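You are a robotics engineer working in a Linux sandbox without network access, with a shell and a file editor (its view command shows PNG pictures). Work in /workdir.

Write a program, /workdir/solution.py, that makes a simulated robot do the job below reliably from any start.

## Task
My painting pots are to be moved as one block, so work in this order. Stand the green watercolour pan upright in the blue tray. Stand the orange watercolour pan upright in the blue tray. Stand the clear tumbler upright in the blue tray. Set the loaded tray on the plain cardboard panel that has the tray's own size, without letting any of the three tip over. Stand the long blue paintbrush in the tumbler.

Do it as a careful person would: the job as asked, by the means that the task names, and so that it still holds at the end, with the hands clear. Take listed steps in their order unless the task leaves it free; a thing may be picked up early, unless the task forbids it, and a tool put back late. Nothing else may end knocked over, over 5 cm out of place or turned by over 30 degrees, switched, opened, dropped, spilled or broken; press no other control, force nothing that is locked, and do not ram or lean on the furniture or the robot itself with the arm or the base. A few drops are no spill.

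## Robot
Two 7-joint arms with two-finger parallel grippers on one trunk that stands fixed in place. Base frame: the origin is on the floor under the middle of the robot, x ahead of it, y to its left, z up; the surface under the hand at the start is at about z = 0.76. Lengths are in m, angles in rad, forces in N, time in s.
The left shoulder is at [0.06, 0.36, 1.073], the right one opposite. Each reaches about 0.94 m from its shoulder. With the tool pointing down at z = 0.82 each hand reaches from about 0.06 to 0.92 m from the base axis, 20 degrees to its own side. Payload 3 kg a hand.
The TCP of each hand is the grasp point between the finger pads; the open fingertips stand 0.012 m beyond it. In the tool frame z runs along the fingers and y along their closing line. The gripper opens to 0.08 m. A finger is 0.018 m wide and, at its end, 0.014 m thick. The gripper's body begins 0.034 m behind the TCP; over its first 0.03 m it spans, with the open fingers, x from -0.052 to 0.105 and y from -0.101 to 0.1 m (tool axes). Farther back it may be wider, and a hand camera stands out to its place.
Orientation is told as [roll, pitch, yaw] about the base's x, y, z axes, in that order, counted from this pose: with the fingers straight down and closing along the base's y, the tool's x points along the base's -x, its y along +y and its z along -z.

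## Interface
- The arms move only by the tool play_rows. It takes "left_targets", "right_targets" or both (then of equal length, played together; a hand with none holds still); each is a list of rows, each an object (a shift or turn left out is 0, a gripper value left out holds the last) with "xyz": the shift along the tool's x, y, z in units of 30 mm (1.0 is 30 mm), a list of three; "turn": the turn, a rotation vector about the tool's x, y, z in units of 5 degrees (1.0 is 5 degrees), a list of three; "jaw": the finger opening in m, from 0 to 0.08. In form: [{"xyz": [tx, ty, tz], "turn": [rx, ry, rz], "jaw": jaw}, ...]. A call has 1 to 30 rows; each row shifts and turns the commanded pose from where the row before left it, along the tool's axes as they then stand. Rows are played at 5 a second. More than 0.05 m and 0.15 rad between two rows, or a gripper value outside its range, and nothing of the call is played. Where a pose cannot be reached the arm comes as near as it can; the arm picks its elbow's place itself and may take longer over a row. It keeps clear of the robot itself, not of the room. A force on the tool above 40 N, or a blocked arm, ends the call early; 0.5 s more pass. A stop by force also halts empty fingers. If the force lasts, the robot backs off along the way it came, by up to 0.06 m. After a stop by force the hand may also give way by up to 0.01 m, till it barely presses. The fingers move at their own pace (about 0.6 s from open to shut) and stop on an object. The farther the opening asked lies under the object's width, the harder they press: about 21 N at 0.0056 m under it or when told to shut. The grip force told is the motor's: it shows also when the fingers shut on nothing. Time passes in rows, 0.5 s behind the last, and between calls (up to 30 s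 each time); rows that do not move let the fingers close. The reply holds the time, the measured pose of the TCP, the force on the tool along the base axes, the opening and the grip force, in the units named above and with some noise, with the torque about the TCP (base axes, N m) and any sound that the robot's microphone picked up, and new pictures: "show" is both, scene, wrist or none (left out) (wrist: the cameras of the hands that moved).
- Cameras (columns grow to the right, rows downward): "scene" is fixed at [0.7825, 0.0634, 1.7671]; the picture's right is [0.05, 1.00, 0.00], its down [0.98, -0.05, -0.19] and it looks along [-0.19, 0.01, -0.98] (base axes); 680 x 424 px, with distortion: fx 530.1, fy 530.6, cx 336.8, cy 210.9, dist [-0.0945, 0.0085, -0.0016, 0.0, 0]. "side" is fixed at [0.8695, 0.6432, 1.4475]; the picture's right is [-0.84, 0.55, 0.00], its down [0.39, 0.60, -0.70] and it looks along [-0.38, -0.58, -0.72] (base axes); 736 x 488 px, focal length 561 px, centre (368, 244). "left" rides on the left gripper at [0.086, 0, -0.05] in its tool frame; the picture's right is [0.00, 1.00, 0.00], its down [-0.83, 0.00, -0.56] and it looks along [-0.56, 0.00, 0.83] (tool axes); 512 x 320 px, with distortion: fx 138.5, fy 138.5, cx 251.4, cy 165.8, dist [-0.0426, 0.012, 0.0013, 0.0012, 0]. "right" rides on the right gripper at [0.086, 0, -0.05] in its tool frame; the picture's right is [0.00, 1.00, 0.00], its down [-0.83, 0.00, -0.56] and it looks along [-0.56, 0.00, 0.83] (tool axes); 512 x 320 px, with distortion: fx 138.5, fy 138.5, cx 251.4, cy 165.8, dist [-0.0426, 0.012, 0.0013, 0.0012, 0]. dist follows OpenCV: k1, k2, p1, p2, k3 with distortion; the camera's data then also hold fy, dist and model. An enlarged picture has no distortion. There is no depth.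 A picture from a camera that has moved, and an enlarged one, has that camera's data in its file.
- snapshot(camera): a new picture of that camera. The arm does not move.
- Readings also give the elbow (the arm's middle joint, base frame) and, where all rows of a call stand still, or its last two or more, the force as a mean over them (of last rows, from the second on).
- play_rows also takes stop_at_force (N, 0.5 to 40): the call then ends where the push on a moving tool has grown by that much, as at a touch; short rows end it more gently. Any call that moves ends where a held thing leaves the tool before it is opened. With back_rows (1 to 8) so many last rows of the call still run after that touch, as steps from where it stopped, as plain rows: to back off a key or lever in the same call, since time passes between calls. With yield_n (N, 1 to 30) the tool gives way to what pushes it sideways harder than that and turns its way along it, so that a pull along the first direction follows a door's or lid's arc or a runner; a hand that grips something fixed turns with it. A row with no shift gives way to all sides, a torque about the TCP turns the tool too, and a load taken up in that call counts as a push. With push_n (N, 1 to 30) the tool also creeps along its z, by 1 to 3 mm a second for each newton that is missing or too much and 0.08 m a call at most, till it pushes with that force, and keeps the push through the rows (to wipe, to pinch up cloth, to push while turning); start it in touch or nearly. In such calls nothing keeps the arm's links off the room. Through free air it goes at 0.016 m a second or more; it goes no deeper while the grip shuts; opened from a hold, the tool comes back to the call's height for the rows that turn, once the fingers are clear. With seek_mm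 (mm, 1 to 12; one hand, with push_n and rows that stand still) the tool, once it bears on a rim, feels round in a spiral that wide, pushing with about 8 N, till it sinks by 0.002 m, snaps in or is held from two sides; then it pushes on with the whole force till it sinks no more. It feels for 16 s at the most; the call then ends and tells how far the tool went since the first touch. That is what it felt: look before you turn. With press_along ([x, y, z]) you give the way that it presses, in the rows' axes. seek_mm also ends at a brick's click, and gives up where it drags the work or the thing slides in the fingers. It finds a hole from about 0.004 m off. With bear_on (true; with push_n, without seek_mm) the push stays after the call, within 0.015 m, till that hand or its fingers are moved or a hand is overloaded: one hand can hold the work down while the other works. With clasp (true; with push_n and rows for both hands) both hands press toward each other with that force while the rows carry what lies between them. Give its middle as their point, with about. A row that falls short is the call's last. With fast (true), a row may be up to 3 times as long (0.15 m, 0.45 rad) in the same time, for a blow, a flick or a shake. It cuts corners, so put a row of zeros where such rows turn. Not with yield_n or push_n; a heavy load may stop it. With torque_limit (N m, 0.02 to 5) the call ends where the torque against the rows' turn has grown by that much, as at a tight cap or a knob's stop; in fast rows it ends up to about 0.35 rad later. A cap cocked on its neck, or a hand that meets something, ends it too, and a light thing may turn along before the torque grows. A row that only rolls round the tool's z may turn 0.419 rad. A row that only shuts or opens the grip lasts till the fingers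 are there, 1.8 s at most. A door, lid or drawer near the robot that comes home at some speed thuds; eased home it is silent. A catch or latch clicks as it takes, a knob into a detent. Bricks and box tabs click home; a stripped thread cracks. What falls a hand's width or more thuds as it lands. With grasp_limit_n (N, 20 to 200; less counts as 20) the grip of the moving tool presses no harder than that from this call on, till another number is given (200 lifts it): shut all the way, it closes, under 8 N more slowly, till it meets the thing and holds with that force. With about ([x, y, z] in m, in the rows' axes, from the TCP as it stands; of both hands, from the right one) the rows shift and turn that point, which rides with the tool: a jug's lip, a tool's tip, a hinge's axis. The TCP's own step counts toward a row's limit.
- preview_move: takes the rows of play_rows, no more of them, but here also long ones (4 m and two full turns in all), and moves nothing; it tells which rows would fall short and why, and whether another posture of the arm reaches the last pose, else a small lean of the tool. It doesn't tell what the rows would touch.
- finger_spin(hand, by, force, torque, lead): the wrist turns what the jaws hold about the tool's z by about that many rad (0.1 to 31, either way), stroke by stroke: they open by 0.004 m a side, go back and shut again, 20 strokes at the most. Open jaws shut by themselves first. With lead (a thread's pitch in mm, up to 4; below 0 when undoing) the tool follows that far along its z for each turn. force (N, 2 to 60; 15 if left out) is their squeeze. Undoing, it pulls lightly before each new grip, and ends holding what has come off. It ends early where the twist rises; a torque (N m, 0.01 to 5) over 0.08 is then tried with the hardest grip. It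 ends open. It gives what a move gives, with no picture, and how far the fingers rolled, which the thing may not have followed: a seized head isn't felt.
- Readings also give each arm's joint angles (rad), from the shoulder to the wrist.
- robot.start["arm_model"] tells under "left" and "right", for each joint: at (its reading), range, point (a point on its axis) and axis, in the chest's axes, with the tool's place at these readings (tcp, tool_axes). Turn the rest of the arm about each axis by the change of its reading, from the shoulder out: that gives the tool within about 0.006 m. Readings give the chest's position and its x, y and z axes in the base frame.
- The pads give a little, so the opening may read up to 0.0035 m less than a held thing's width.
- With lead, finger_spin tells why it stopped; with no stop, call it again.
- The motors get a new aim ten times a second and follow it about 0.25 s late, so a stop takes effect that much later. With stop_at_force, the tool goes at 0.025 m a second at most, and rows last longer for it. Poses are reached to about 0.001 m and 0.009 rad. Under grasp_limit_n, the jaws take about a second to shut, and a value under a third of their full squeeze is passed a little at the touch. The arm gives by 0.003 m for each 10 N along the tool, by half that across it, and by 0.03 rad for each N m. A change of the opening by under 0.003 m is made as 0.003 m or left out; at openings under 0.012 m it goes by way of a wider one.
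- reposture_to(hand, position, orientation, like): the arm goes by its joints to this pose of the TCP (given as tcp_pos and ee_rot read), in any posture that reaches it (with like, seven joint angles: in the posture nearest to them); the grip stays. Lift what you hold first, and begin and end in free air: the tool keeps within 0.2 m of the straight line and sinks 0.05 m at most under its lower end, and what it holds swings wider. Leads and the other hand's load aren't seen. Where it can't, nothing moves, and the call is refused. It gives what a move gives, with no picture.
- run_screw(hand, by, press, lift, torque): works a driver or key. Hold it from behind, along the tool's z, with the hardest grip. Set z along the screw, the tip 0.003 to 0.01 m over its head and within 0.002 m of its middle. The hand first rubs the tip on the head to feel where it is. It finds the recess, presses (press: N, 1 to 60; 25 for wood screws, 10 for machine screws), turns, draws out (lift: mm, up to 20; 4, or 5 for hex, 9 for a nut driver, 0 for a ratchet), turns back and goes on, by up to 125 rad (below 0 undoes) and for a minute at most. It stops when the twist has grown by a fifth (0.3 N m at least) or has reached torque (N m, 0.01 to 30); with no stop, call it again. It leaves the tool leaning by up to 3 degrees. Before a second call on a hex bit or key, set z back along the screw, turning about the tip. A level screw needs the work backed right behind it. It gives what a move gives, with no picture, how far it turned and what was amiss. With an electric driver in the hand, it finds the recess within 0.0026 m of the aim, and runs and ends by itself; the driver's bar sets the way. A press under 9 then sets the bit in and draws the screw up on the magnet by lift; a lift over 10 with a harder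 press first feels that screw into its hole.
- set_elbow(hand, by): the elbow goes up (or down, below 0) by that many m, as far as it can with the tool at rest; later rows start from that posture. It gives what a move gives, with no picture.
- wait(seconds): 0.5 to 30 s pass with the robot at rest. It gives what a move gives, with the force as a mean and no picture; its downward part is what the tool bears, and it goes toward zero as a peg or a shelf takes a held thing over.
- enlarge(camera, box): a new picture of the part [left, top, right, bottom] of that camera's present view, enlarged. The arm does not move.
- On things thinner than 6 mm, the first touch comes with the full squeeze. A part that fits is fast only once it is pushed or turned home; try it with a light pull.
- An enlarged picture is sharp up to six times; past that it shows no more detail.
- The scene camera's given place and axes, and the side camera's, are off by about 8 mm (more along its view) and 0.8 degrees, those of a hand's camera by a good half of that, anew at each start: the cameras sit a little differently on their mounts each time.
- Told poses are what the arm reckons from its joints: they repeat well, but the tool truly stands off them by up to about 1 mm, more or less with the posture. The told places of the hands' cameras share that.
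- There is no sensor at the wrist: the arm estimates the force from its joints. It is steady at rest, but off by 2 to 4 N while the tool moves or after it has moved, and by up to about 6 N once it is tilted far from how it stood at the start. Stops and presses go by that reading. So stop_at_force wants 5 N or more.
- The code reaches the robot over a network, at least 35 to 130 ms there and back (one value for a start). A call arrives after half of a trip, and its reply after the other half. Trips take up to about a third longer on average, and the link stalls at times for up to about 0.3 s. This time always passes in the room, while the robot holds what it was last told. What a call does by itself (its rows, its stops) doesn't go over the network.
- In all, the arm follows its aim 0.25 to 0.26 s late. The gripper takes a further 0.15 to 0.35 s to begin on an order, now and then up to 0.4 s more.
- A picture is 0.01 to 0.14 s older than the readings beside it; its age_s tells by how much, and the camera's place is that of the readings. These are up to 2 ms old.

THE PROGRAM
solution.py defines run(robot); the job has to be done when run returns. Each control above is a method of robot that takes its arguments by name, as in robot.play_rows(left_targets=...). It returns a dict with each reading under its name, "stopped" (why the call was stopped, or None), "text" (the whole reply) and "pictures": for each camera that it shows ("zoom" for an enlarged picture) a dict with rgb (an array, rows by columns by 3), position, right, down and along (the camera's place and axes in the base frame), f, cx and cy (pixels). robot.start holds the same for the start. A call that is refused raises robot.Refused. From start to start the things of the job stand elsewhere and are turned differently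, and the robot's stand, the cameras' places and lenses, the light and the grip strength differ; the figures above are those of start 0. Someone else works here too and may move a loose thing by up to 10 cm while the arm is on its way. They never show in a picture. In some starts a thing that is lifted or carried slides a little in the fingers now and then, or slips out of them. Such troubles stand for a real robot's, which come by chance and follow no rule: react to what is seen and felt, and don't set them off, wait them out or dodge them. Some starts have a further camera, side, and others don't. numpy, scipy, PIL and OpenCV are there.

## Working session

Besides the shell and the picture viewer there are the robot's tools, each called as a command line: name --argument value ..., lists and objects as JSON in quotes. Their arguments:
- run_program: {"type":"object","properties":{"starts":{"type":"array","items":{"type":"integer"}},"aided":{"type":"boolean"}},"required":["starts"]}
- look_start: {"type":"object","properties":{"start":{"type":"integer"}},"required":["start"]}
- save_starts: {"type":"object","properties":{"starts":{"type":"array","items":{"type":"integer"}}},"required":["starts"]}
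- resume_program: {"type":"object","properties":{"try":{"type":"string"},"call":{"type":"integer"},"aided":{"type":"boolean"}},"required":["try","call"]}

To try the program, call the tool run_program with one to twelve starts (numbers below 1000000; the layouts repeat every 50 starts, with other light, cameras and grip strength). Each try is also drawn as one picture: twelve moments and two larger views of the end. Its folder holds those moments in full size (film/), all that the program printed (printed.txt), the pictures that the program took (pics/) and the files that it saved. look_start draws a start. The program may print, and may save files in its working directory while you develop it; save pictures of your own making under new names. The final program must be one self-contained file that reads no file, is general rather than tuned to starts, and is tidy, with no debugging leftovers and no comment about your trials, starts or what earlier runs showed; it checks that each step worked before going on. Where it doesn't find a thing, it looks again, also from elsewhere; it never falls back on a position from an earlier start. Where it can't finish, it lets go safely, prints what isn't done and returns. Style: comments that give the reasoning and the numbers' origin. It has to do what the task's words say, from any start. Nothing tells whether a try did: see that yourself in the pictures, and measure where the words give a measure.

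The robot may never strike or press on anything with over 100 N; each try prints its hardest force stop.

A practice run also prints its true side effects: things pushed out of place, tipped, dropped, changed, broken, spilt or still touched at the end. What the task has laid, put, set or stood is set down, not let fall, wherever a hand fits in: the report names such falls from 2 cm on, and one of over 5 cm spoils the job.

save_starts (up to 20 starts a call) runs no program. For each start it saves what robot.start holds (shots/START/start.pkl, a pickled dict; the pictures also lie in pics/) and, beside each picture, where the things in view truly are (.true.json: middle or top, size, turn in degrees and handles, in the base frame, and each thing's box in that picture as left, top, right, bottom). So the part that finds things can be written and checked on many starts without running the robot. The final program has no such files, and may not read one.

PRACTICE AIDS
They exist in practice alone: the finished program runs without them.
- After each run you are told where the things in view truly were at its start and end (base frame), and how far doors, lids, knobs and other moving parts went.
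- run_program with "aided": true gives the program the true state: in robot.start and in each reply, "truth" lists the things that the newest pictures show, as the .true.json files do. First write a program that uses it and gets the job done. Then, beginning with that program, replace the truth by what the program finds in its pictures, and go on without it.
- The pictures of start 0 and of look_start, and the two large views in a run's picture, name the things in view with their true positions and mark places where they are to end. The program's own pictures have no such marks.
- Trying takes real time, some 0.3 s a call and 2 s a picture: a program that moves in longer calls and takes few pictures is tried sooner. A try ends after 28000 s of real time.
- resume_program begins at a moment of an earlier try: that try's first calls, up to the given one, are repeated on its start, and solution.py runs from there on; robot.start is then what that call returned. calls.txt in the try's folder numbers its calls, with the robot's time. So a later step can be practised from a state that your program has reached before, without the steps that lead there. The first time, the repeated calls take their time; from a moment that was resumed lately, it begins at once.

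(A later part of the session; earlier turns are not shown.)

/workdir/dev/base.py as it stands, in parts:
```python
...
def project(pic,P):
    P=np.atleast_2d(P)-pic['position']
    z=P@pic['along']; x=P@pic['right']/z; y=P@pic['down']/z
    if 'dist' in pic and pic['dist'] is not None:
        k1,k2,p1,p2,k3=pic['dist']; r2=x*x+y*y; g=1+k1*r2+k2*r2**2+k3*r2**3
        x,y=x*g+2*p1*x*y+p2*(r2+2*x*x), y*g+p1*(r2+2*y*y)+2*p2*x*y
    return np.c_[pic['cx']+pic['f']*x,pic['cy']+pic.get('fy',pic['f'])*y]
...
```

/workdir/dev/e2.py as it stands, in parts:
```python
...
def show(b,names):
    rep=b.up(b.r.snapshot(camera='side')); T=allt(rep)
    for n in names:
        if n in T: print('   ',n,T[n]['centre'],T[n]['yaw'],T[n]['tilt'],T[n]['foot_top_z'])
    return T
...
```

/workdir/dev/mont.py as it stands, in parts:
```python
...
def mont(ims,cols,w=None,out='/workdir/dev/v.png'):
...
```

run_program --starts '[1,4,7,9,12,26]' --aided true

```text
start 1: the program ran to its end; ended at 57 s after 49 calls; force stops 0; side effects: none; picture: runs/006_start1/film.png
truly, at the start (base frame, m): green watercolour pan middle [0.568, 0.445, 0.769], turned -9.0 degrees; parts tray top [0.687, 0.17, 0.764], turned 15.0 degrees; orange watercolour pan middle [0.647, 0.335, 0.769], turned -180.0 degrees; tumbler middle [0.717, -0.099, 0.802], turned 45.0 degrees; parts tray middle [0.687, 0.17, 0.775], turned 15.0 degrees; cardboard panel top [0.586, -0.175, 0.763], turned 93.0 degrees; art brush middle [0.532, 0.188, 0.765], turned -79.0 degrees; water glass top [0.717, -0.099, 0.772], turned 45.0 degrees; cardboard panel middle [0.586, -0.175, 0.761], turned 93.0 degrees; cardboard trimming middle [0.778, -0.02, 0.761], turned -82.0 degrees; short craft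 stick middle [0.855, -0.215, 0.761], turned 0.0 degrees; cardboard trimming middle [0.785, 0.055, 0.761], turned -102.0 degrees; glue rod middle [0.827, -0.295, 0.763], turned -92.0 degrees
truly, at the end (base frame, m): green watercolour pan middle [0.568, 0.445, 0.769], turned -9.0 degrees; parts tray top [0.687, 0.17, 0.764], turned 15.0 degrees; orange watercolour pan middle [0.647, 0.335, 0.769], turned -180.0 degrees; tumbler middle [0.717, -0.099, 0.802], turned 45.0 degrees; parts tray middle [0.687, 0.17, 0.775], turned 15.0 degrees; cardboard panel top [0.586, -0.175, 0.763], turned 93.0 degrees; art brush middle [0.532, 0.188, 0.765], turned -79.0 degrees; water glass top [0.717, -0.099, 0.772], turned 45.0 degrees
truly, parts that move: front note roller turns from 0 (shut) to 360 (open) degrees: 0 at the start, 0 to 0 on the way, 0 at the end; springy stick end turns from 0 (shut) to 12 (open) degrees: -0 at the start, -0 to -0 on the way, -0 at the end
{'stopped': None, 'text': 'right hand would fall short: row 2, 3 (row 2: the arm is stretched; short by 0.283 m and 0.0 rad; no clear posture reaches the last pose from here)', 'pictures': {}}

start 4: the program ran to its end; ended at 58 s after 49 calls; force stops 0; side effects: none; picture: runs/006_start4/film.png
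truly, at the start (base frame, m): green watercolour pan middle [0.552, 0.403, 0.769], turned 86.0 degrees; parts tray top [0.619, 0.069, 0.764], turned 152.0 degrees; orange watercolour pan middle [0.52, 0.2, 0.769], turned -96.0 degrees; tumbler middle [0.673, -0.113, 0.802], turned 39.0 degrees; parts tray middle [0.619, 0.069, 0.775], turned 152.0 degrees; cardboard panel top [0.566, -0.341, 0.763], turned -66.0 degrees; art brush middle [0.5, 0.0, 0.765], turned -90.0 degrees; water glass top [0.673, -0.113, 0.772], turned 39.0 degrees; cardboard strip middle [0.755, 0.34, 0.761], turned -2.0 degrees; cardboard cash card middle [0.75, 0.235, 0.761], turned -95.0 degrees; card banknote middle [0.755, 0.455, 0.76], turned -86.0 degrees; card banknote middle [0.825, 0.46, 0.76], turned -93.0 degrees; cardboard cash card middle [0.765, 0.125, 0.761], turned -82.0 degrees; front note roller middle [0.894, 0.305, 0.792], turned to 0.0 degrees (shut 0.0, open 360.0); cardboard trimming middle [0.728, -0.07, 0.761], turned -82.0 degrees; cardboard panel middle [0.566, -0.341, 0.761], turned -66.0 degrees
truly, at the end (base frame, m): green watercolour pan middle [0.552, 0.403, 0.769], turned 86.0 degrees; parts tray top [0.619, 0.069, 0.764], turned 152.0 degrees; orange watercolour pan middle [0.52, 0.2, 0.769], turned -96.0 degrees; tumbler middle [0.673, -0.113, 0.802], turned 39.0 degrees; parts tray middle [0.619, 0.069, 0.775], turned 152.0 degrees; cardboard panel top [0.566, -0.341, 0.763], turned -66.0 degrees; art brush middle [0.5, 0.0, 0.765], turned -90.0 degrees; water glass top [0.673, -0.113, 0.772], turned 39.0 degrees; cardboard panel middle [0.566, -0.341, 0.761], turned -66.0 degrees
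truly, parts that move: front note roller turns from 0 (shut) to 360 (open) degrees: 0 at the start, 0 to 0 on the way, 0 at the end; springy stick end turns from 0 (shut) to 12 (open) degrees: -0 at the start, -0 to -0 on the way, -0 at the end; confirm push button slides from 0 (shut) to 2 (open) mm: -0 at the start, -0 to -0 on the way, -0 at the end
{'stopped': None, 'text': 'right hand would fall short: row 2, 3 (row 2: the arm is stretched; short by 0.284 m and 0.0 rad; no clear posture reaches the last pose from here)', 'pictures': {}}

start 7: the program ran to its end; ended at 56 s after 49 calls; force stops 0; side effects: none; picture: runs/006_start7/film.png
truly, at the start (base frame, m): green watercolour pan middle [0.693, 0.298, 0.769], turned 101.0 degrees; parts tray top [0.544, 0.147, 0.764], turned 14.0 degrees; orange watercolour pan middle [0.53, 0.33, 0.769], turned -90.0 degrees; tumbler middle [0.632, -0.164, 0.802], turned -179.0 degrees; parts tray middle [0.544, 0.147, 0.775], turned 14.0 degrees; cardboard panel top [0.611, -0.326, 0.763], turned -175.0 degrees; art brush middle [0.48, -0.072, 0.765], turned -63.0 degrees; water glass top [0.632, -0.164, 0.772], turned -179.0 degrees; cardboard cash card middle [0.765, 0.225, 0.761], turned -82.0 degrees; cardboard cash card middle [0.75, 0.335, 0.761], turned -95.0 degrees; cardboard panel middle [0.611, -0.326, 0.761], turned -175.0 degrees; short craft stick middle [0.805, -0.165, 0.761], turned 0.0 degrees; cardboard trimming middle [0.735, 0.105, 0.761], turned -102.0 degrees; cardboard trimming middle [0.77, 0.135, 0.761], turned -55.0 degrees; glue rod middle [0.777, -0.245, 0.763], turned -92.0 degrees; short bamboo peg middle [0.8, -0.195, 0.762], turned -8.0 degrees
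truly, at the end (base frame, m): green watercolour pan middle [0.693, 0.298, 0.769], turned 101.0 degrees; parts tray top [0.544, 0.147, 0.764], turned 14.0 degrees; orange watercolour pan middle [0.53, 0.33, 0.769], turned -90.0 degrees; tumbler middle [0.632, -0.164, 0.802], turned -179.0 degrees; parts tray middle [0.544, 0.147, 0.775], turned 14.0 degrees; cardboard panel top [0.611, -0.326, 0.763], turned -175.0 degrees; art brush middle [0.48, -0.072, 0.765], turned -63.0 degrees; water glass top [0.632, -0.164, 0.772], turned -179.0 degrees; cardboard panel middle [0.611, -0.326, 0.761], turned -175.0 degrees
truly, parts that move: springy stick end turns from 0 (shut) to 12 (open) degrees: -0 at the start, -0 to -0 on the way, -0 at the end; confirm push button slides from 0 (shut) to 2 (open) mm: -0 at the start, -0 to -0 on the way, -0 at the end; front note roller turns from 0 (shut) to 360 (open) degrees: 0 at the start, 0 to 0 on the way, 0 at the end; glue gun switch slides from 0 (shut) to 7 (open) mm: -0 at the start, -0 to -0 on the way, -0 at the end
{'stopped': None, 'text': 'right hand would fall short: row 2, 3 (row 2: the arm is stretched; short by 0.282 m and 0.0 rad; no clear posture reaches the last pose from here)', 'pictures': {}}

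start 9: the program ran to its end; ended at 58 s after 49 calls; force stops 0; side effects: none; picture: runs/006_start9/film.png
truly, at the start (base frame, m): green watercolour pan middle [0.582, 0.517, 0.769], turned -93.0 degrees; parts tray top [0.686, 0.187, 0.764], turned 124.0 degrees; orange watercolour pan middle [0.689, 0.414, 0.769], turned 92.0 degrees; tumbler middle [0.747, -0.049, 0.802], turned -123.0 degrees; parts tray middle [0.686, 0.187, 0.775], turned 124.0 degrees; cardboard panel top [0.688, -0.287, 0.763], turned 96.0 degrees; art brush middle [0.547, -0.054, 0.765], turned 60.0 degrees; water glass top [0.747, -0.049, 0.772], turned -123.0 degrees; cardboard cash card middle [0.8, 0.335, 0.761], turned -95.0 degrees; cardboard strip middle [0.805, 0.44, 0.761], turned -2.0 degrees; cardboard cash card middle [0.815, 0.225, 0.761], turned -82.0 degrees; card banknote middle [0.805, 0.555, 0.76], turned -86.0 degrees; cardboard trimming middle [0.785, 0.105, 0.761], turned -102.0 degrees; cardboard trimming middle [0.82, 0.135, 0.761], turned -55.0 degrees
truly, at the end (base frame, m): green watercolour pan middle [0.582, 0.517, 0.769], turned -93.0 degrees; parts tray top [0.686, 0.187, 0.764], turned 124.0 degrees; orange watercolour pan middle [0.689, 0.414, 0.769], turned 92.0 degrees; tumbler middle [0.747, -0.049, 0.802], turned -123.0 degrees; parts tray middle [0.686, 0.187, 0.775], turned 124.0 degrees; cardboard panel top [0.688, -0.287, 0.763], turned 96.0 degrees; art brush middle [0.547, -0.054, 0.765], turned 60.0 degrees; water glass top [0.747, -0.049, 0.772], turned -123.0 degrees
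truly, parts that move: front note roller turns from 0 (shut) to 360 (open) degrees: 0 at the start, 0 to 0 on the way, 0 at the end; note flap turns from 0 (shut) to 140 (open) degrees: -0 at the start, -0 to -0 on the way, -0 at the end; springy stick end turns from 0 (shut) to 12 (open) degrees: -0 at the start, -0 to -0 on the way, -0 at the end
{'stopped': None, 'text': 'right hand would fall short: row 2, 3 (row 2: the arm is stretched; short by 0.284 m and 0.0 rad; no clear posture reaches the last pose from here)', 'pictures': {}}

start 12: the program ran to its end; ended at 61 s after 49 calls; force stops 0; side effects: none; picture: runs/006_start12/film.png
truly, at the start (base frame, m): green watercolour pan middle [0.688, 0.344, 0.769], turned 90.0 degrees; parts tray top [0.676, 0.084, 0.764], turned 1.0 degrees; orange watercolour pan middle [0.593, 0.376, 0.769], turned 83.0 degrees; tumbler middle [0.62, -0.147, 0.802], turned -53.0 degrees; parts tray middle [0.676, 0.084, 0.775], turned 1.0 degrees; cardboard panel top [0.708, -0.469, 0.763], turned -136.0 degrees; art brush middle [0.567, 0.071, 0.765], turned 94.0 degrees; water glass top [0.62, -0.147, 0.772], turned -53.0 degrees
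truly, at the end (base frame, m): green watercolour pan middle [0.688, 0.344, 0.769], turned 90.0 degrees; parts tray top [0.676, 0.084, 0.764], turned 1.0 degrees; orange watercolour pan middle [0.593, 0.376, 0.769], turned 83.0 degrees; tumbler middle [0.62, -0.147, 0.802], turned -53.0 degrees; parts tray middle [0.676, 0.084, 0.775], turned 1.0 degrees; cardboard panel top [0.708, -0.469, 0.763], turned -136.0 degrees; art brush middle [0.567, 0.071, 0.765], turned 94.0 degrees; water glass top [0.62, -0.147, 0.772], turned -53.0 degrees; cardboard panel middle [0.708, -0.469, 0.761], turned -136.0 degrees
truly, parts that move: note flap turns from 0 (shut) to 140 (open) degrees: -0 at the start, -0 to -0 on the way, -0 at the end; front note roller turns from 0 (shut) to 360 (open) degrees: 0 at the start, 0 to 0 on the way, 0 at the end; springy stick end turns from 0 (shut) to 12 (open) degrees: -0 at the start, -0 to -0 on the way, -0 at the end; glue gun trigger slides from 0 (shut) to 9 (open) mm: -0 at the start, -0 to -0 on the way, -0 at the end
{'stopped': None, 'text': 'right hand would fall short: row 2, 3 (row 2: the arm is stretched; short by 0.281 m and 0.0 rad; no clear posture reaches the last pose from here)', 'pictures': {}}

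start 26: the program ran to its end; ended at 56 s after 49 calls; force stops 0; side effects: none; picture: runs/006_start26/film.png
truly, at the start (base frame, m): green watercolour pan middle [0.64, 0.406, 0.769], turned -98.0 degrees; parts tray top [0.61, 0.076, 0.764], turned 4.0 degrees; orange watercolour pan middle [0.559, 0.198, 0.769], turned 89.0 degrees; tumbler middle [0.588, -0.083, 0.802], turned 153.0 degrees; parts tray middle [0.61, 0.076, 0.775], turned 4.0 degrees; cardboard panel top [0.619, -0.43, 0.763], turned -66.0 degrees; art brush middle [0.476, 0.029, 0.765], turned -109.0 degrees; water glass top [0.588, -0.083, 0.772], turned 153.0 degrees; cardboard cash card middle [0.75, 0.285, 0.761], turned -95.0 degrees; cardboard strip middle [0.755, 0.39, 0.761], turned -2.0 degrees; cardboard cash card middle [0.765, 0.175, 0.761], turned -82.0 degrees; short craft stick middle [0.805, -0.215, 0.761], turned 0.0 degrees; short bamboo peg middle [0.8, -0.245, 0.762], turned -8.0 degrees; glue rod middle [0.777, -0.295, 0.763], turned -92.0 degrees; springy stick end middle [0.819, -0.215, 0.761], turned to -0.0 degrees (shut 0.0, open 12.0); cardboard trimming middle [0.728, -0.02, 0.761], turned -82.0 degrees
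truly, at the end (base frame, m): green watercolour pan middle [0.64, 0.406, 0.769], turned -98.0 degrees; parts tray top [0.61, 0.076, 0.764], turned 4.0 degrees; orange watercolour pan middle [0.559, 0.198, 0.769], turned 89.0 degrees; tumbler middle [0.588, -0.083, 0.802], turned 153.0 degrees; parts tray middle [0.61, 0.076, 0.775], turned 4.0 degrees; cardboard panel top [0.619, -0.43, 0.763], turned -66.0 degrees; art brush middle [0.476, 0.029, 0.765], turned -109.0 degrees; water glass top [0.588, -0.083, 0.772], turned 153.0 degrees; cardboard panel middle [0.619, -0.43, 0.761], turned -66.0 degrees
truly, parts that move: springy stick end turns from 0 (shut) to 12 (open) degrees: -0 at the start, -0 to -0 on the way, -0 at the end; front note roller turns from 0 (shut) to 360 (open) degrees: 0 at the start, 0 to 0 on the way, 0 at the end; confirm push button slides from 0 (shut) to 2 (open) mm: -0 at the start, -0 to -0 on the way, -0 at the end; glue gun switch slides from 0 (shut) to 7 (open) mm: -0 at the start, -0 to -0 on the way, -0 at the end; glue gun trigger slides from 0 (shut) to 9 (open) mm: -0 at the start, -0 to -0 on the way, -0 at the end
{'stopped': None, 'text': 'right hand would fall short: row 2, 3 (row 2: the arm is stretched; short by 0.281 m and 0.0 rad; no clear posture reaches the last pose from here)', 'pictures': {}}
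```

```bash
cd /workdir; ls runs; grep -h -E "MOVED|STOP|refused|unknown" runs/006_*/printed.txt; cat > dev/t2.py <<'E'
import sys; sys.path.insert(0,'dev')
from base import *; from mont import mont
ims=[]
for s in (7,9):
    log=pickle.load(open(f'runs/006_start{s}/log.pkl','rb'))
    print([(t,c,p['rgb'].shape,p['f']) for t,c,_,p in log])
    for i in (0,1,5,9,11,14,16,18,19):
        ims.append(log[i][3]['rgb'][:,:,::-1].copy())
mont(ims,4,380)
E
python3 dev/t2.py
```

```text
003_start0
004_start0
005_start22
006_start1
006_start12
006_start26
006_start4
006_start7
006_start9
[('park', 'scene', (424, 680, 3), 431.0), ('cal', 'left', (320, 512, 3), 138.5), ('cal', 'left', (320, 512, 3), 138.5), ('cal', 'left', (320, 512, 3), 138.5), ('green watercolour pan', 'left', (320, 512, 3), 138.5), ('green watercolour pan', 'left', (320, 512, 3), 455.9), ('orange watercolour pan', 'left', (320, 512, 3), 138.5), ('orange watercolour pan', 'left', (320, 512, 3), 460.9), ('parts tray', 'left', (320, 512, 3), 138.5), ('parts tray', 'left', (320, 512, 3), 302.3), ('cal', 'right', (320, 512, 3), 138.5), ('cal', 'right', (320, 512, 3), 138.5), ('cal', 'right', (320, 512, 3), 138.5), ('tumbler', 'right', (320, 512, 3), 138.5), ('tumbler', 'right', (320, 512, 3), 368.4), ('cardboard panel', 'right', (320, 512, 3), 138.5), ('cardboard panel', 'right', (320, 512, 3), 323.0), ('art brush', 'right', (320, 512, 3), 138.5), ('art brush', 'right', (320, 512, 3), 240.8), ('mid', 'scene', (423, 680, 3), 867.8)]
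[('park', 'scene', (424, 680, 3), 530.1), ('cal', 'left', (320, 512, 3), 138.5), ('cal', 'left', (320, 512, 3), 138.5), ('cal', 'left', (320, 512, 3), 138.5), ('green watercolour pan', 'left', (320, 512, 3), 138.5), ('green watercolour pan', 'left', (320, 512, 3), 460.9), ('orange watercolour pan', 'left', (320, 512, 3), 138.5), ('orange watercolour pan', 'left', (320, 512, 3), 460.5), ('parts tray', 'left', (320, 512, 3), 138.5), ('parts tray', 'left', (320, 512, 3), 304.5), ('cal', 'right', (320, 512, 3), 138.5), ('cal', 'right', (320, 512, 3), 138.5), ('cal', 'right', (320, 512, 3), 138.5), ('tumbler', 'right', (320, 512, 3), 138.5), ('tumbler', 'right', (320, 512, 3), 368.4), ('cardboard panel', 'right', (320, 512, 3), 138.5), ('cardboard panel', 'right', (320, 512, 3), 320.6), ('art brush', 'right', (320, 512, 3), 138.5), ('art brush', 'right', (320, 512, 3), 240.8), ('mid', 'scene', (423, 680, 3), 1140.9)]
```

View /workdir/dev/v.png

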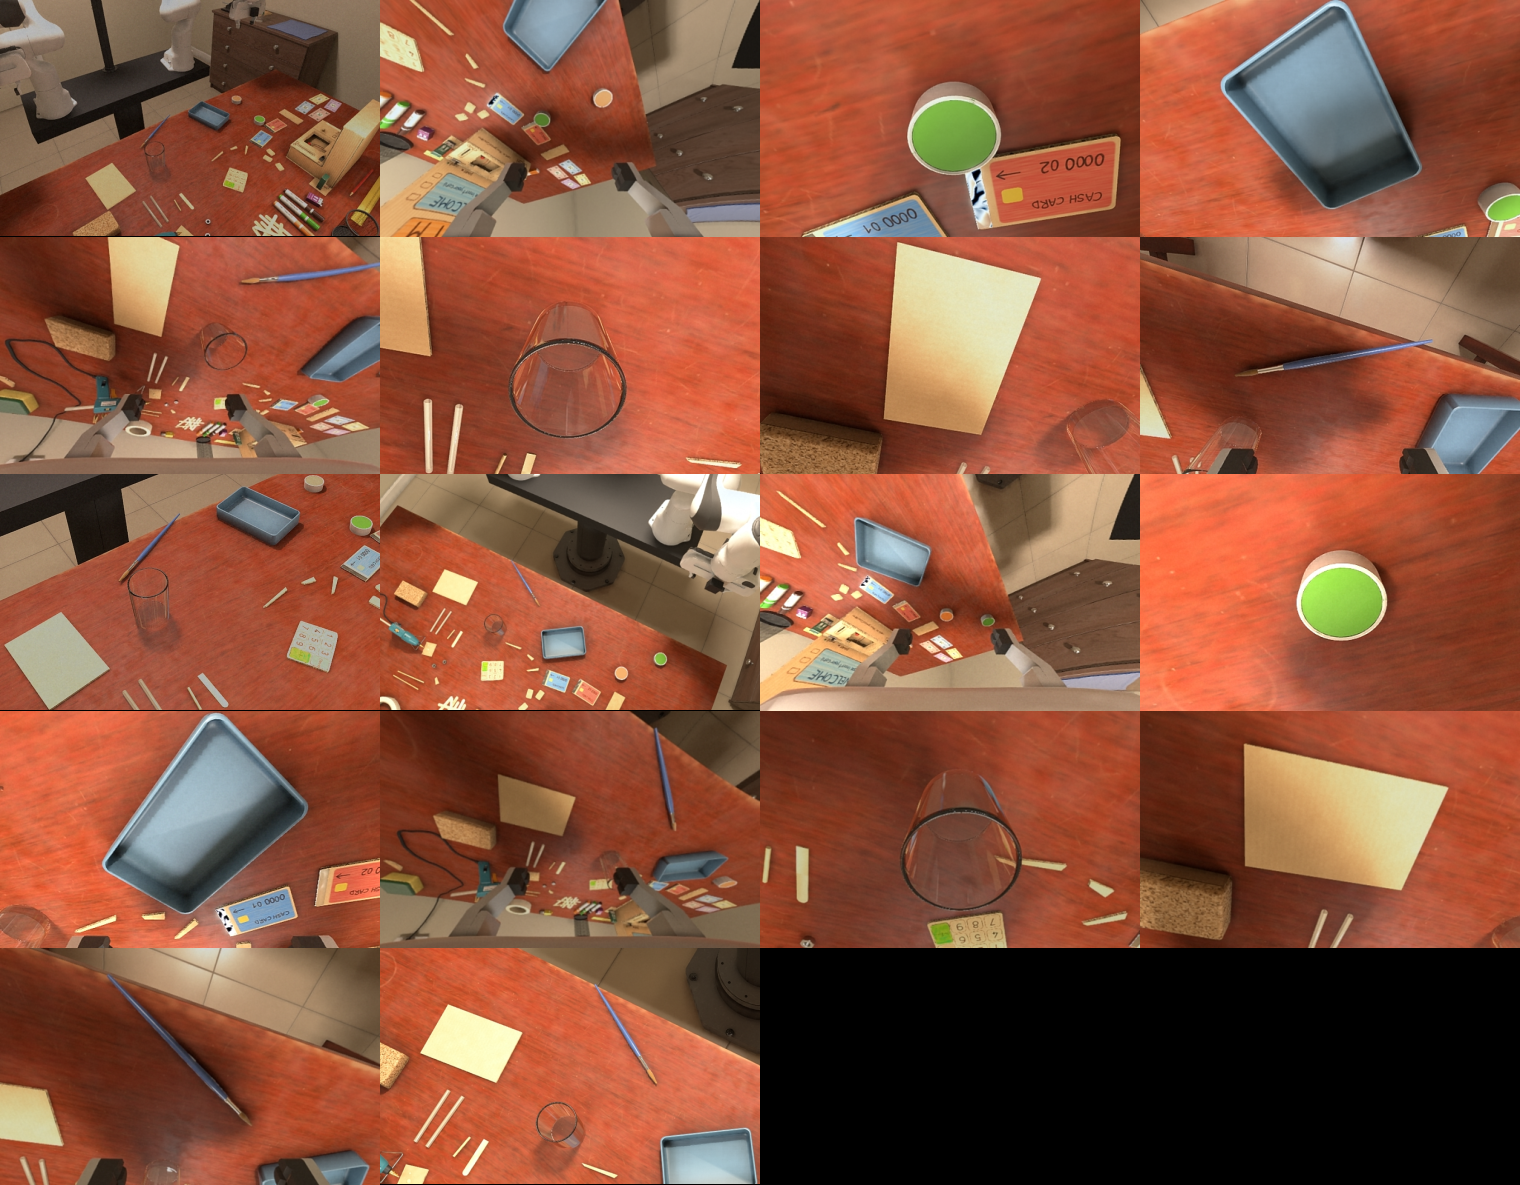

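```bash
cd /workdir; mkdir -p src; cat > src/10_camera.py <<'E'
# ----------------------------------------------------------------------------------------------
# Cameras
# ----------------------------------------------------------------------------------------------

class View:
    """One picture with its camera. `mount` is that camera's mounting error (shift in m, then turn
    in rad, both in the camera's own axes); it is shared by all pictures of the camera."""

    def __init__(self, picture, camera, mount):
        self.camera = camera
        self.rgb = np.asarray(picture["rgb"], np.float32)
        self.focal = np.array([picture["f"], picture.get("fy", picture["f"])], float)
        self.centre = np.array([picture["cx"], picture["cy"]], float) + PIXEL_OFFSET
        self.dist = np.array(picture["dist"] if picture.get("dist") is not None else [0.0] * 5, float)
        self.told_pos = np.array(picture["position"], float)
        self.told_axes = np.array([picture["right"], picture["down"], picture["along"]], float)
        self.set_mount(mount)
        self.maps = {}

    def set_mount(self, mount):
        self.pos = self.told_pos + mount[:3] @ self.told_axes
        self.axes = Rotation.from_rotvec(mount[3:]).as_matrix() @ self.told_axes

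    def project(self, points):
        """Pixels of base-frame points; far outside the picture for points the camera can't show."""
        local = (np.asarray(points, float) - self.pos) @ self.axes.T
        depth = np.maximum(local[..., 2], 1e-4)
        x, y = local[..., 0] / depth, local[..., 1] / depth
        r2 = x * x + y * y
        # Beyond the picture's corners the distortion polynomial folds back into the picture.
        corner = np.maximum(np.abs(self.centre), np.abs(self.rgb.shape[1::-1] - self.centre))
        outside = (r2 > 1.5 * np.sum((corner / self.focal) ** 2)) | (local[..., 2] < 1e-3)
        k1, k2, p1, p2, k3 = self.dist
        gain = 1 + r2 * (k1 + r2 * (k2 + r2 * k3))
        bent = np.stack([x * gain + 2 * p1 * x * y + p2 * (r2 + 2 * x * x),
                         y * gain + 2 * p2 * x * y + p1 * (r2 + 2 * y * y)], -1)
        return np.where(outside[..., None], -1e4, self.centre + self.focal * bent)

    def inside(self, pixels, margin=1):
        height, width = self.rgb.shape[:2]
        u, v = pixels[..., 0], pixels[..., 1]
        return (u >= margin) & (u < width - 1 - margin) & (v >= margin) & (v < height - 1 - margin)

    def sample(self, image, points):
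        """Values of an image of this view at base-frame points, and which of them it shows."""
        pixels = self.project(points).astype(np.float32)
        flat = pixels.reshape(-1, pixels.shape[-2], 2)
        values = cv2.remap(image, flat[..., 0], flat[..., 1], cv2.INTER_LINEAR,
                           borderMode=cv2.BORDER_REPLICATE)
        return values.reshape(pixels.shape[:-1] + image.shape[2:]), self.inside(pixels)

    def footprint(self, points):
        """Metres per pixel at these points, across the line of sight."""
        return np.linalg.norm(np.asarray(points) - self.pos, axis=-1) / self.focal[0]


def grid(x_range, y_range, z, step):
    """Points of a level plane; axis 0 runs along x and axis 1 along y."""
    x, y = np.meshgrid(np.arange(*x_range, step), np.arange(*y_range, step), indexing="ij")
    return np.stack([x, y, np.full_like(x, z)], -1)


def grain_map(view, points):
    """The table's grain, seen from straight above, and where the view shows bare table.
    Only bare table is used: whatever lies on it is higher and would bring parallax."""
    rgb, shown = view.sample(view.rgb, points)
    rays = points - view.pos
    shown &= -rays[..., 2] > 0.5 * np.linalg.norm(rays, axis=-1)
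    bare = shown & (view.sample(colour_map(view, "table"), points)[0] > 0.5)
    bare = cv2.erode(bare.astype(np.uint8), np.ones((5, 5), np.uint8)).astype(np.float32)
    light = np.log(rgb.sum(-1) + 20) * bare

    def mean(sigma):
        return cv2.GaussianBlur(light, (0, 0), sigma) / (cv2.GaussianBlur(bare, (0, 0), sigma) + 1e-3)

    # The band pass drops the sensor's noise and the arms' soft shadows.
    return (mean(1.0) - mean(5.0)) * bare, bare


def match_grain(first, second, reach):
    """Grid cells of patches in the first grain map, and of the same patches in the second."""
    (grain_a, bare_a), (grain_b, bare_b) = first, second
    half, edge = 16, 16 + reach
    cover = cv2.blur(bare_a * bare_b, (2 * half + 1, 2 * half + 1))
    found = []
    for i in range(edge, cover.shape[0] - edge, half):
        for j in range(edge, cover.shape[1] - edge, half):
            if cover[i, j] < 0.8:
                continue
            match = cv2.matchTemplate(grain_b[i - edge:i + edge + 1, j - edge:j + edge + 1],
                                      grain_a[i - half:i + half + 1, j - half:j + half + 1],
                                      cv2.TM_CCOEFF_NORMED)
            a, b = np.unravel_index(match.argmax(), match.shape)
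            if match[a, b] > 0.55 and 0 < a < 2 * reach and 0 < b < 2 * reach:
                found.append([i, j, i + a - reach + peak_offset(match[a - 1:a + 2, b]),
                              j + b - reach + peak_offset(match[a, b - 1:b + 2])])
    return np.reshape(found, (-1, 2, 2))


def peak_offset(three):
    """Where the parabola through three neighbouring values has its top."""
    return 0.5 * (three[0] - three[2]) / min(three[0] - 2 * three[1] + three[2], -1e-9)


def calibrate(views, mounts):
    """Finds the cameras' mounting errors: with the right ones, the same bit of grain lands on the
    same spot of the table in every view. The hands' known poses fix the scale and the place.
    Returns how many patches agree to 1.5 mm for each camera."""
    step = 0.0015
    points = grid(*WORK_AREA, TABLE_Z, step)
    cameras = sorted({view.camera for view in views})
    # The stated errors: 8 mm and 0.8 degrees for fixed cameras, a good half for a hand's.
    spread = np.concatenate([np.repeat([0.008, 0.014], 3) * (0.6 if camera in HANDS else 1.0)
                             for camera in cameras])
    errors = np.concatenate([mounts[camera] for camera in cameras])

    def use(values):
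        for view in views:
            view.set_mount(values.reshape(-1, 6)[cameras.index(view.camera)])

    def on_table(view, directions):
        rays = directions @ view.axes
        return view.pos[:2] + rays[:, :2] * (TABLE_Z - view.pos[2]) / rays[:, 2:]

    def gaps(pairs):
        return [on_table(a, to_a) - on_table(b, to_b) for a, to_a, b, to_b in pairs]

    def residuals(values, pairs):
        use(values)
        return np.concatenate([gap.ravel() / 0.001 for gap in gaps(pairs)] + [values / spread])

    pairs = []
    for reach, tolerance in ((28, 3.0), (10, 1.0), (4, 0.6)):
        maps = [grain_map(view, points) for view in views]
        pairs = []
        for (a, map_a), (b, map_b) in itertools.combinations(zip(views, maps), 2):
            if a.camera in HANDS or b.camera in HANDS:
                cells = match_grain(map_a, map_b, reach)
                spots = points[0, 0] + step * np.pad(cells, ((0, 0), (0, 0), (0, 1)))
                pairs.append((a, (spots[:, 0] - a.pos) @ a.axes.T, b, (spots[:, 1] - b.pos) @ b.axes.T))
        errors = least_squares(residuals, errors, args=(pairs,), x_scale=spread, loss="cauchy",
                               f_scale=tolerance, max_nfev=25).x
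        use(errors)
    agreeing = dict.fromkeys(cameras, 0)
    for (a, _, b, _), gap in zip(pairs, gaps(pairs)):
        for camera in {a.camera, b.camera}:
            agreeing[camera] += int(np.sum(np.linalg.norm(gap, axis=1) < 0.0015))
    mounts.update(zip(cameras, errors.reshape(-1, 6)))
    return agreeing

E
cat > dev/colstats.py <<'E'
import sys; sys.path.insert(0,'dev')
from base import *; import glob, json
import matplotlib
E
python3 -c "import matplotlib; print(matplotlib.__version__)"; python3 -c "import sklearn" ; cat > dev/data.py <<'E'
import pickle, glob, json, numpy as np
NAMES={'green watercolour pan':'green','orange watercolour pan':'orange','tumbler':'tumbler','parts tray':'tray','cardboard panel':'panel','art brush':'brush'}
def tdict(things): return {NAMES[t['name']]:t for t in things if t['name'] in NAMES and 'centre' in t}
def start_pics(i):
    s=pickle.load(open(f'/workdir/shots/{i}/start.pkl','rb')); T={}
    for f in glob.glob(f'/workdir/shots/{i}/pics/*.true.json'): T.update(tdict(json.load(open(f))['things']))
    return s['pictures'],T
def run_log(d):
    log=pickle.load(open(d+'/log.pkl','rb')); T={}
    for _,_,st,_ in log: T.update(tdict(st['truth']))
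    return log,T
E
cat > dev/colstats.py <<'E'
import sys; sys.path.insert(0,'dev')
from base import *; from data import *
rows={k:[] for k in ('table','green','orange','tray','panel','brush')}
def px(p,P):
    uv=project(p,P); H,W=p['rgb'].shape[:2]
    ok=(uv[:,0]>1)&(uv[:,0]<W-2)&(uv[:,1]>1)&(uv[:,1]<H-2)&((np.atleast_2d(P)-p['position'])@p['along']>0.02)
    uv=np.round(uv[ok]-0.5).astype(int); return p['rgb'][uv[:,1],uv[:,0]].astype(float)
rng=np.random.default_rng(0)
def add(p,T,tag,only=None):
    P=np.c_[rng.uniform(0.58,0.8,600),rng.uniform(-0.5,0.5,600),np.full(600,0.76)]
    t=px(p,P)
    if len(t)>20: rows['table'].append((tag,np.median(t,0)))
    for n in ('green','orange','tray','panel','brush'):
        if n not in T or (only and n!=only): continue
        c=np.array(T[n]['centre']); z={'green':0.778,'orange':0.778,'tray':0.77,'panel':0.763,'brush':0.767}[n]
        r={'green':0.008,'orange':0.008,'tray':0.02,'panel':0.02,'brush':0.0}[n]
        v=px(p,np.c_[c[0]+rng.uniform(-r,r,30),c[1]+rng.uniform(-r,r,30),np.full(30,z)])
        if len(v): rows[n].append((tag,np.median(v,0)))
for d in glob.glob('runs/006_*'):
    log,T=run_log(d)
    for tag,c,st,p in log:
        if tag in NAMES and 'dist' not in p: add(p,T,d[-2:]+c,NAMES[tag])
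for n,r in rows.items():
    print(n,' '.join(str(v.astype(int).tolist()).replace(' ','') for t,v in r[:14]))
# table colour percentiles in scene/side pictures
out=[]
for i in range(30):
    pics,T=start_pics(i)
    for c in ('scene','side'):
        P=np.c_[rng.uniform(0.58,0.8,3000),rng.uniform(-0.5,0.5,3000),np.full(3000,0.76)]
        t=px(pics[c],P); a=np.log((t[:,0]+5)/(t[:,1]+5)); b=np.log((t[:,1]+5)/(t[:,2]+5))
        m=a>0.4
        out.append(np.r_[np.percentile(a[m],[3,50,97]),np.percentile(b[m],[3,50,97])])
print(np.round(np.percentile(out,[0,10,50,90,100],axis=0),2))
E
python3 dev/colstats.py
```

```text
table [213,102,65] [137,68,48] [153,87,56] [144,76,53] [203,100,64] [163,93,65] [238,115,77] [218,106,68] [165,96,62] [138,67,43] [173,80,52] [127,71,47] [183,95,60] [233,105,58]
green [156,211,75] [155,214,78] [125,168,59] [117,167,66] [99,137,47] [97,134,45]
orange [224,115,48] [255,169,86] [239,119,48] [218,119,52] [197,101,43] [179,92,37]
tray [123,138,139] [149,170,179] [131,143,146] [100,116,124] [122,140,148] [118,134,138]
panel [255,218,145] [216,165,103] [242,189,119] [229,204,143] [204,152,99] [254,185,111]
brush [114,114,125] [69,35,29] [52,16,5] [110,110,125] [86,89,114] [103,45,30]
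[[0.46 0.69 0.84 0.2  0.36 0.57]
 [0.52 0.72 0.87 0.23 0.38 0.6 ]
 [0.56 0.77 0.91 0.29 0.44 0.65]
 [0.59 0.8  0.94 0.31 0.47 0.73]
 [0.64 0.81 0.98 0.34 0.51 0.8 ]]Traceback (most recent call last):
  File "<string>", line 1, in <module>
    import matplotlib; print(matplotlib.__version__)
    ^^^^^^^^^^^^^^^^^
ModuleNotFoundError: No module named 'matplotlib'
Traceback (most recent call last):
  File "<string>", line 1, in <module>
    import sklearn
ModuleNotFoundError: No module named 'sklearn'
```

```bash
cd /workdir; cat > src/00_head.py <<'E'
import itertools

import cv2
import numpy as np
from scipy.optimize import least_squares
from scipy.spatial.transform import Rotation

HANDS = ("left", "right")
TABLE_Z = 0.76
WORK_AREA = ((0.36, 0.92), (-0.70, 0.70))
PIXEL_OFFSET = -0.5

E
cat > src/20_vision.py <<'E'
def ramp(values, low, high):
    return np.clip((values - low) / (high - low), 0, 1)

def colour_map(view, kind):
    if kind not in view.maps:
        r,g,b = np.moveaxis(np.log(cv2.GaussianBlur(view.rgb,(0,0),0.7)+5),-1,0)
        view.maps[kind] = ramp(r-g,0.38,0.52)*ramp((r-g)-(g-b),-0.08,0.08)
    return view.maps[kind]
E
cat > dev/lib.py <<'E'
import glob,types,sys
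S=types.ModuleType('S')
for f in sorted(glob.glob('/workdir/src/*.py')): exec(compile(open(f).read(),f,'exec'),S.__dict__)
E
cat > dev/t3.py <<'E'
import sys; sys.path.insert(0,'dev')
from lib import S; from data import *; import cv2,time
np.set_printoptions(precision=2,suppress=True,linewidth=150)
for off in (0,-0.5):
  S.PIXEL_OFFSET=off; o=[]
  for d in sorted(glob.glob('runs/006_*'))[:3]:
    log,T=run_log(d)
    for i in (4,6,8,13,15):
        a=S.View(log[i][3],'left',np.zeros(6)); b=S.View(log[i+1][3],'left',np.zeros(6))
        c=np.array(T[NAMES[log[i][0]]]['centre'])
        P=S.grid((c[0]-.05,c[0]+.05),(c[1]-.06,c[1]+.06),0.77,0.0005)
        A=cv2.GaussianBlur(a.sample(a.rgb,P)[0][...,1].copy(),(0,0),2); B=cv2.GaussianBlur(b.sample(b.rgb,P)[0][...,1].copy(),(0,0),2)
        m=cv2.matchTemplate(B,A[8:-8,8:-8],cv2.TM_CCOEFF_NORMED); x,y=np.unravel_index(m.argmax(),m.shape)
        if 0<x<16 and 0<y<16: o.append([(x-8+S.peak_offset(m[x-1:x+2,y]))*.5,(y-8+S.peak_offset(m[x,y-1:y+2]))*.5])
  print(off,np.mean(o,0),np.std(o,0))
S.PIXEL_OFFSET=-0.5
for d in sorted(glob.glob('runs/006_*')):
    log,T=run_log(d); mounts={c:np.zeros(6) for c in ('left','right','scene')}
    views=[S.View(p,c,mounts[c]) for tag,c,st,p in log if tag in('cal','park')]
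    t=time.time(); n=S.calibrate(views,mounts); print(d,n,round(time.time()-t,1))
    for c in mounts: print('  ',c,mounts[c][:3]*1000,np.degrees(mounts[c][3:]))
    pickle.dump(mounts,open(d+'/mounts.pkl','wb'))
E
python3 dev/t3.py
```

```text
0 [0.01 0.41] [0.72 0.3 ]
-0.5 [-0.49  0.  ] [0.75 0.2 ]
runs/006_start1 {'left': 1006, 'right': 892, 'scene': 862} 5.3
   left [-2.04  1.79  2.95] [ 0.05 -0.52 -0.02]
   right [-3.77  2.78 -9.52] [-0.49  0.08  0.09]
   scene [-1.38  2.17 -6.53] [-0.11  0.88  0.15]
runs/006_start12 {'left': 807, 'right': 873, 'scene': 758} 5.5
   left [-4.83 -2.76  4.76] [-0.35 -0.09  0.38]
   right [ 2.86 -5.42 -8.56] [-0.46 -0.16 -0.28]
   scene [  1.46 -15.46   4.85] [0.6  0.82 0.75]
runs/006_start26 {'left': 840, 'right': 1063, 'scene': 913} 5.4
   left [ 0.04 -0.05 -0.45] [ 0.37  0.24 -0.17]
   right [ 1.7  -1.24  9.86] [ 0.27 -0.22  0.09]
   scene [-8.73 -5.58 -9.75] [ 0.84 -0.21  0.14]
runs/006_start4 {'left': 684, 'right': 920, 'scene': 778} 5.4
   left [0.85 0.31 9.37] [-0.48  0.26  0.09]
   right [-3.9   2.88  2.4 ] [ 0.44 -0.37  0.08]
   scene [  4.77   5.42 -11.23] [-0.34  0.65 -0.09]
runs/006_start7 {'left': 1141, 'right': 1085, 'scene': 850} 5.7
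   left [-3.32 -4.01  7.6 ] [-0.33 -0.38 -0.06]
   right [ 1.61 -0.21  2.12] [-0.39 -0.24  0.04]
   scene [ 3.99 -8.46 11.68] [-0.23  0.09  0.18]
runs/006_start9 {'left': 1054, 'right': 1171, 'scene': 894} 5.6
   left [-5.17 -0.97  0.3 ] [ 0.21 -0.02  0.01]
   right [-5.26  0.65  6.98] [ 0.13 -0.23  0.08]
   scene [5.51 3.95 6.73] [-0.17  0.16 -0.51]
```

```bash
cd /workdir; cat > dev/t4.py <<'E'
import sys; sys.path.insert(0,'dev')
from lib import S; from data import *; import cv2,time; from mont import mont
ims=[]
for d in ['runs/006_start1','runs/006_start12','runs/006_start26']:
    log,T=run_log(d); M=pickle.load(open(d+'/mounts.pkl','rb'))
    v=S.View(log[18][3],'right',M['right']); t=T['brush']; y=np.radians(t['yaw'])
    P=S.grid((-0.015,0.015),(-0.125,0.125),0.0,0.0002)
    W=np.array([t['centre'][0],t['centre'][1],0.765])+P[...,1:2]*[np.cos(y),np.sin(y),0]+P[...,0:1]*[np.sin(y),-np.cos(y),0]
    im=v.sample(v.rgb,W)[0][...,::-1].astype(np.uint8).copy()
    for x in range(-120,121,10): c=int((x+125)*5); cv2.line(im,(c,0),(c,20),(0,255,255)); cv2.putText(im,str(x),(c,32),0,0.35,(255,255,255))
    for x in (-10,-5,0,5,10): cv2.line(im,(0,75+5*x),(30,75+5*x),(0,255,255))
    ims.append(im)
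row=[]
for d in ['runs/006_start1','runs/006_start12']:
    log,T=run_log(d); M=pickle.load(open(d+'/mounts.pkl','rb'))
    for i,n,z in ((5,'green',0.778),(7,'orange',0.778),(14,'tumbler',0.845)):
        v=S.View(log[i][3],log[i][1],M[log[i][1]]); c=T[n]['centre']
        W=S.grid((-0.0416,0.0416),(-0.0416,0.0416),z,0.0002)+[c[0],c[1],0]
        im=v.sample(v.rgb,W)[0][...,::-1].astype(np.uint8).copy()
        for r in ((20,22) if z<0.8 else (30,32.5)):
            for a in range(0,360,45): cv2.ellipse(im,(208,208),(int(r*5),int(r*5)),0,a-6,a+6,(255,255,0))
        row.append(im)
ims+= [np.hstack(row[:3]),np.hstack(row[3:])]
W=max(i.shape[1] for i in ims)
cv2.imwrite('dev/v.png',np.vstack([np.pad(i,((0,0),(0,W-i.shape[1]),(0,0))) for i in ims]))
E
python3 dev/t4.py
```

```text
(no output)
```

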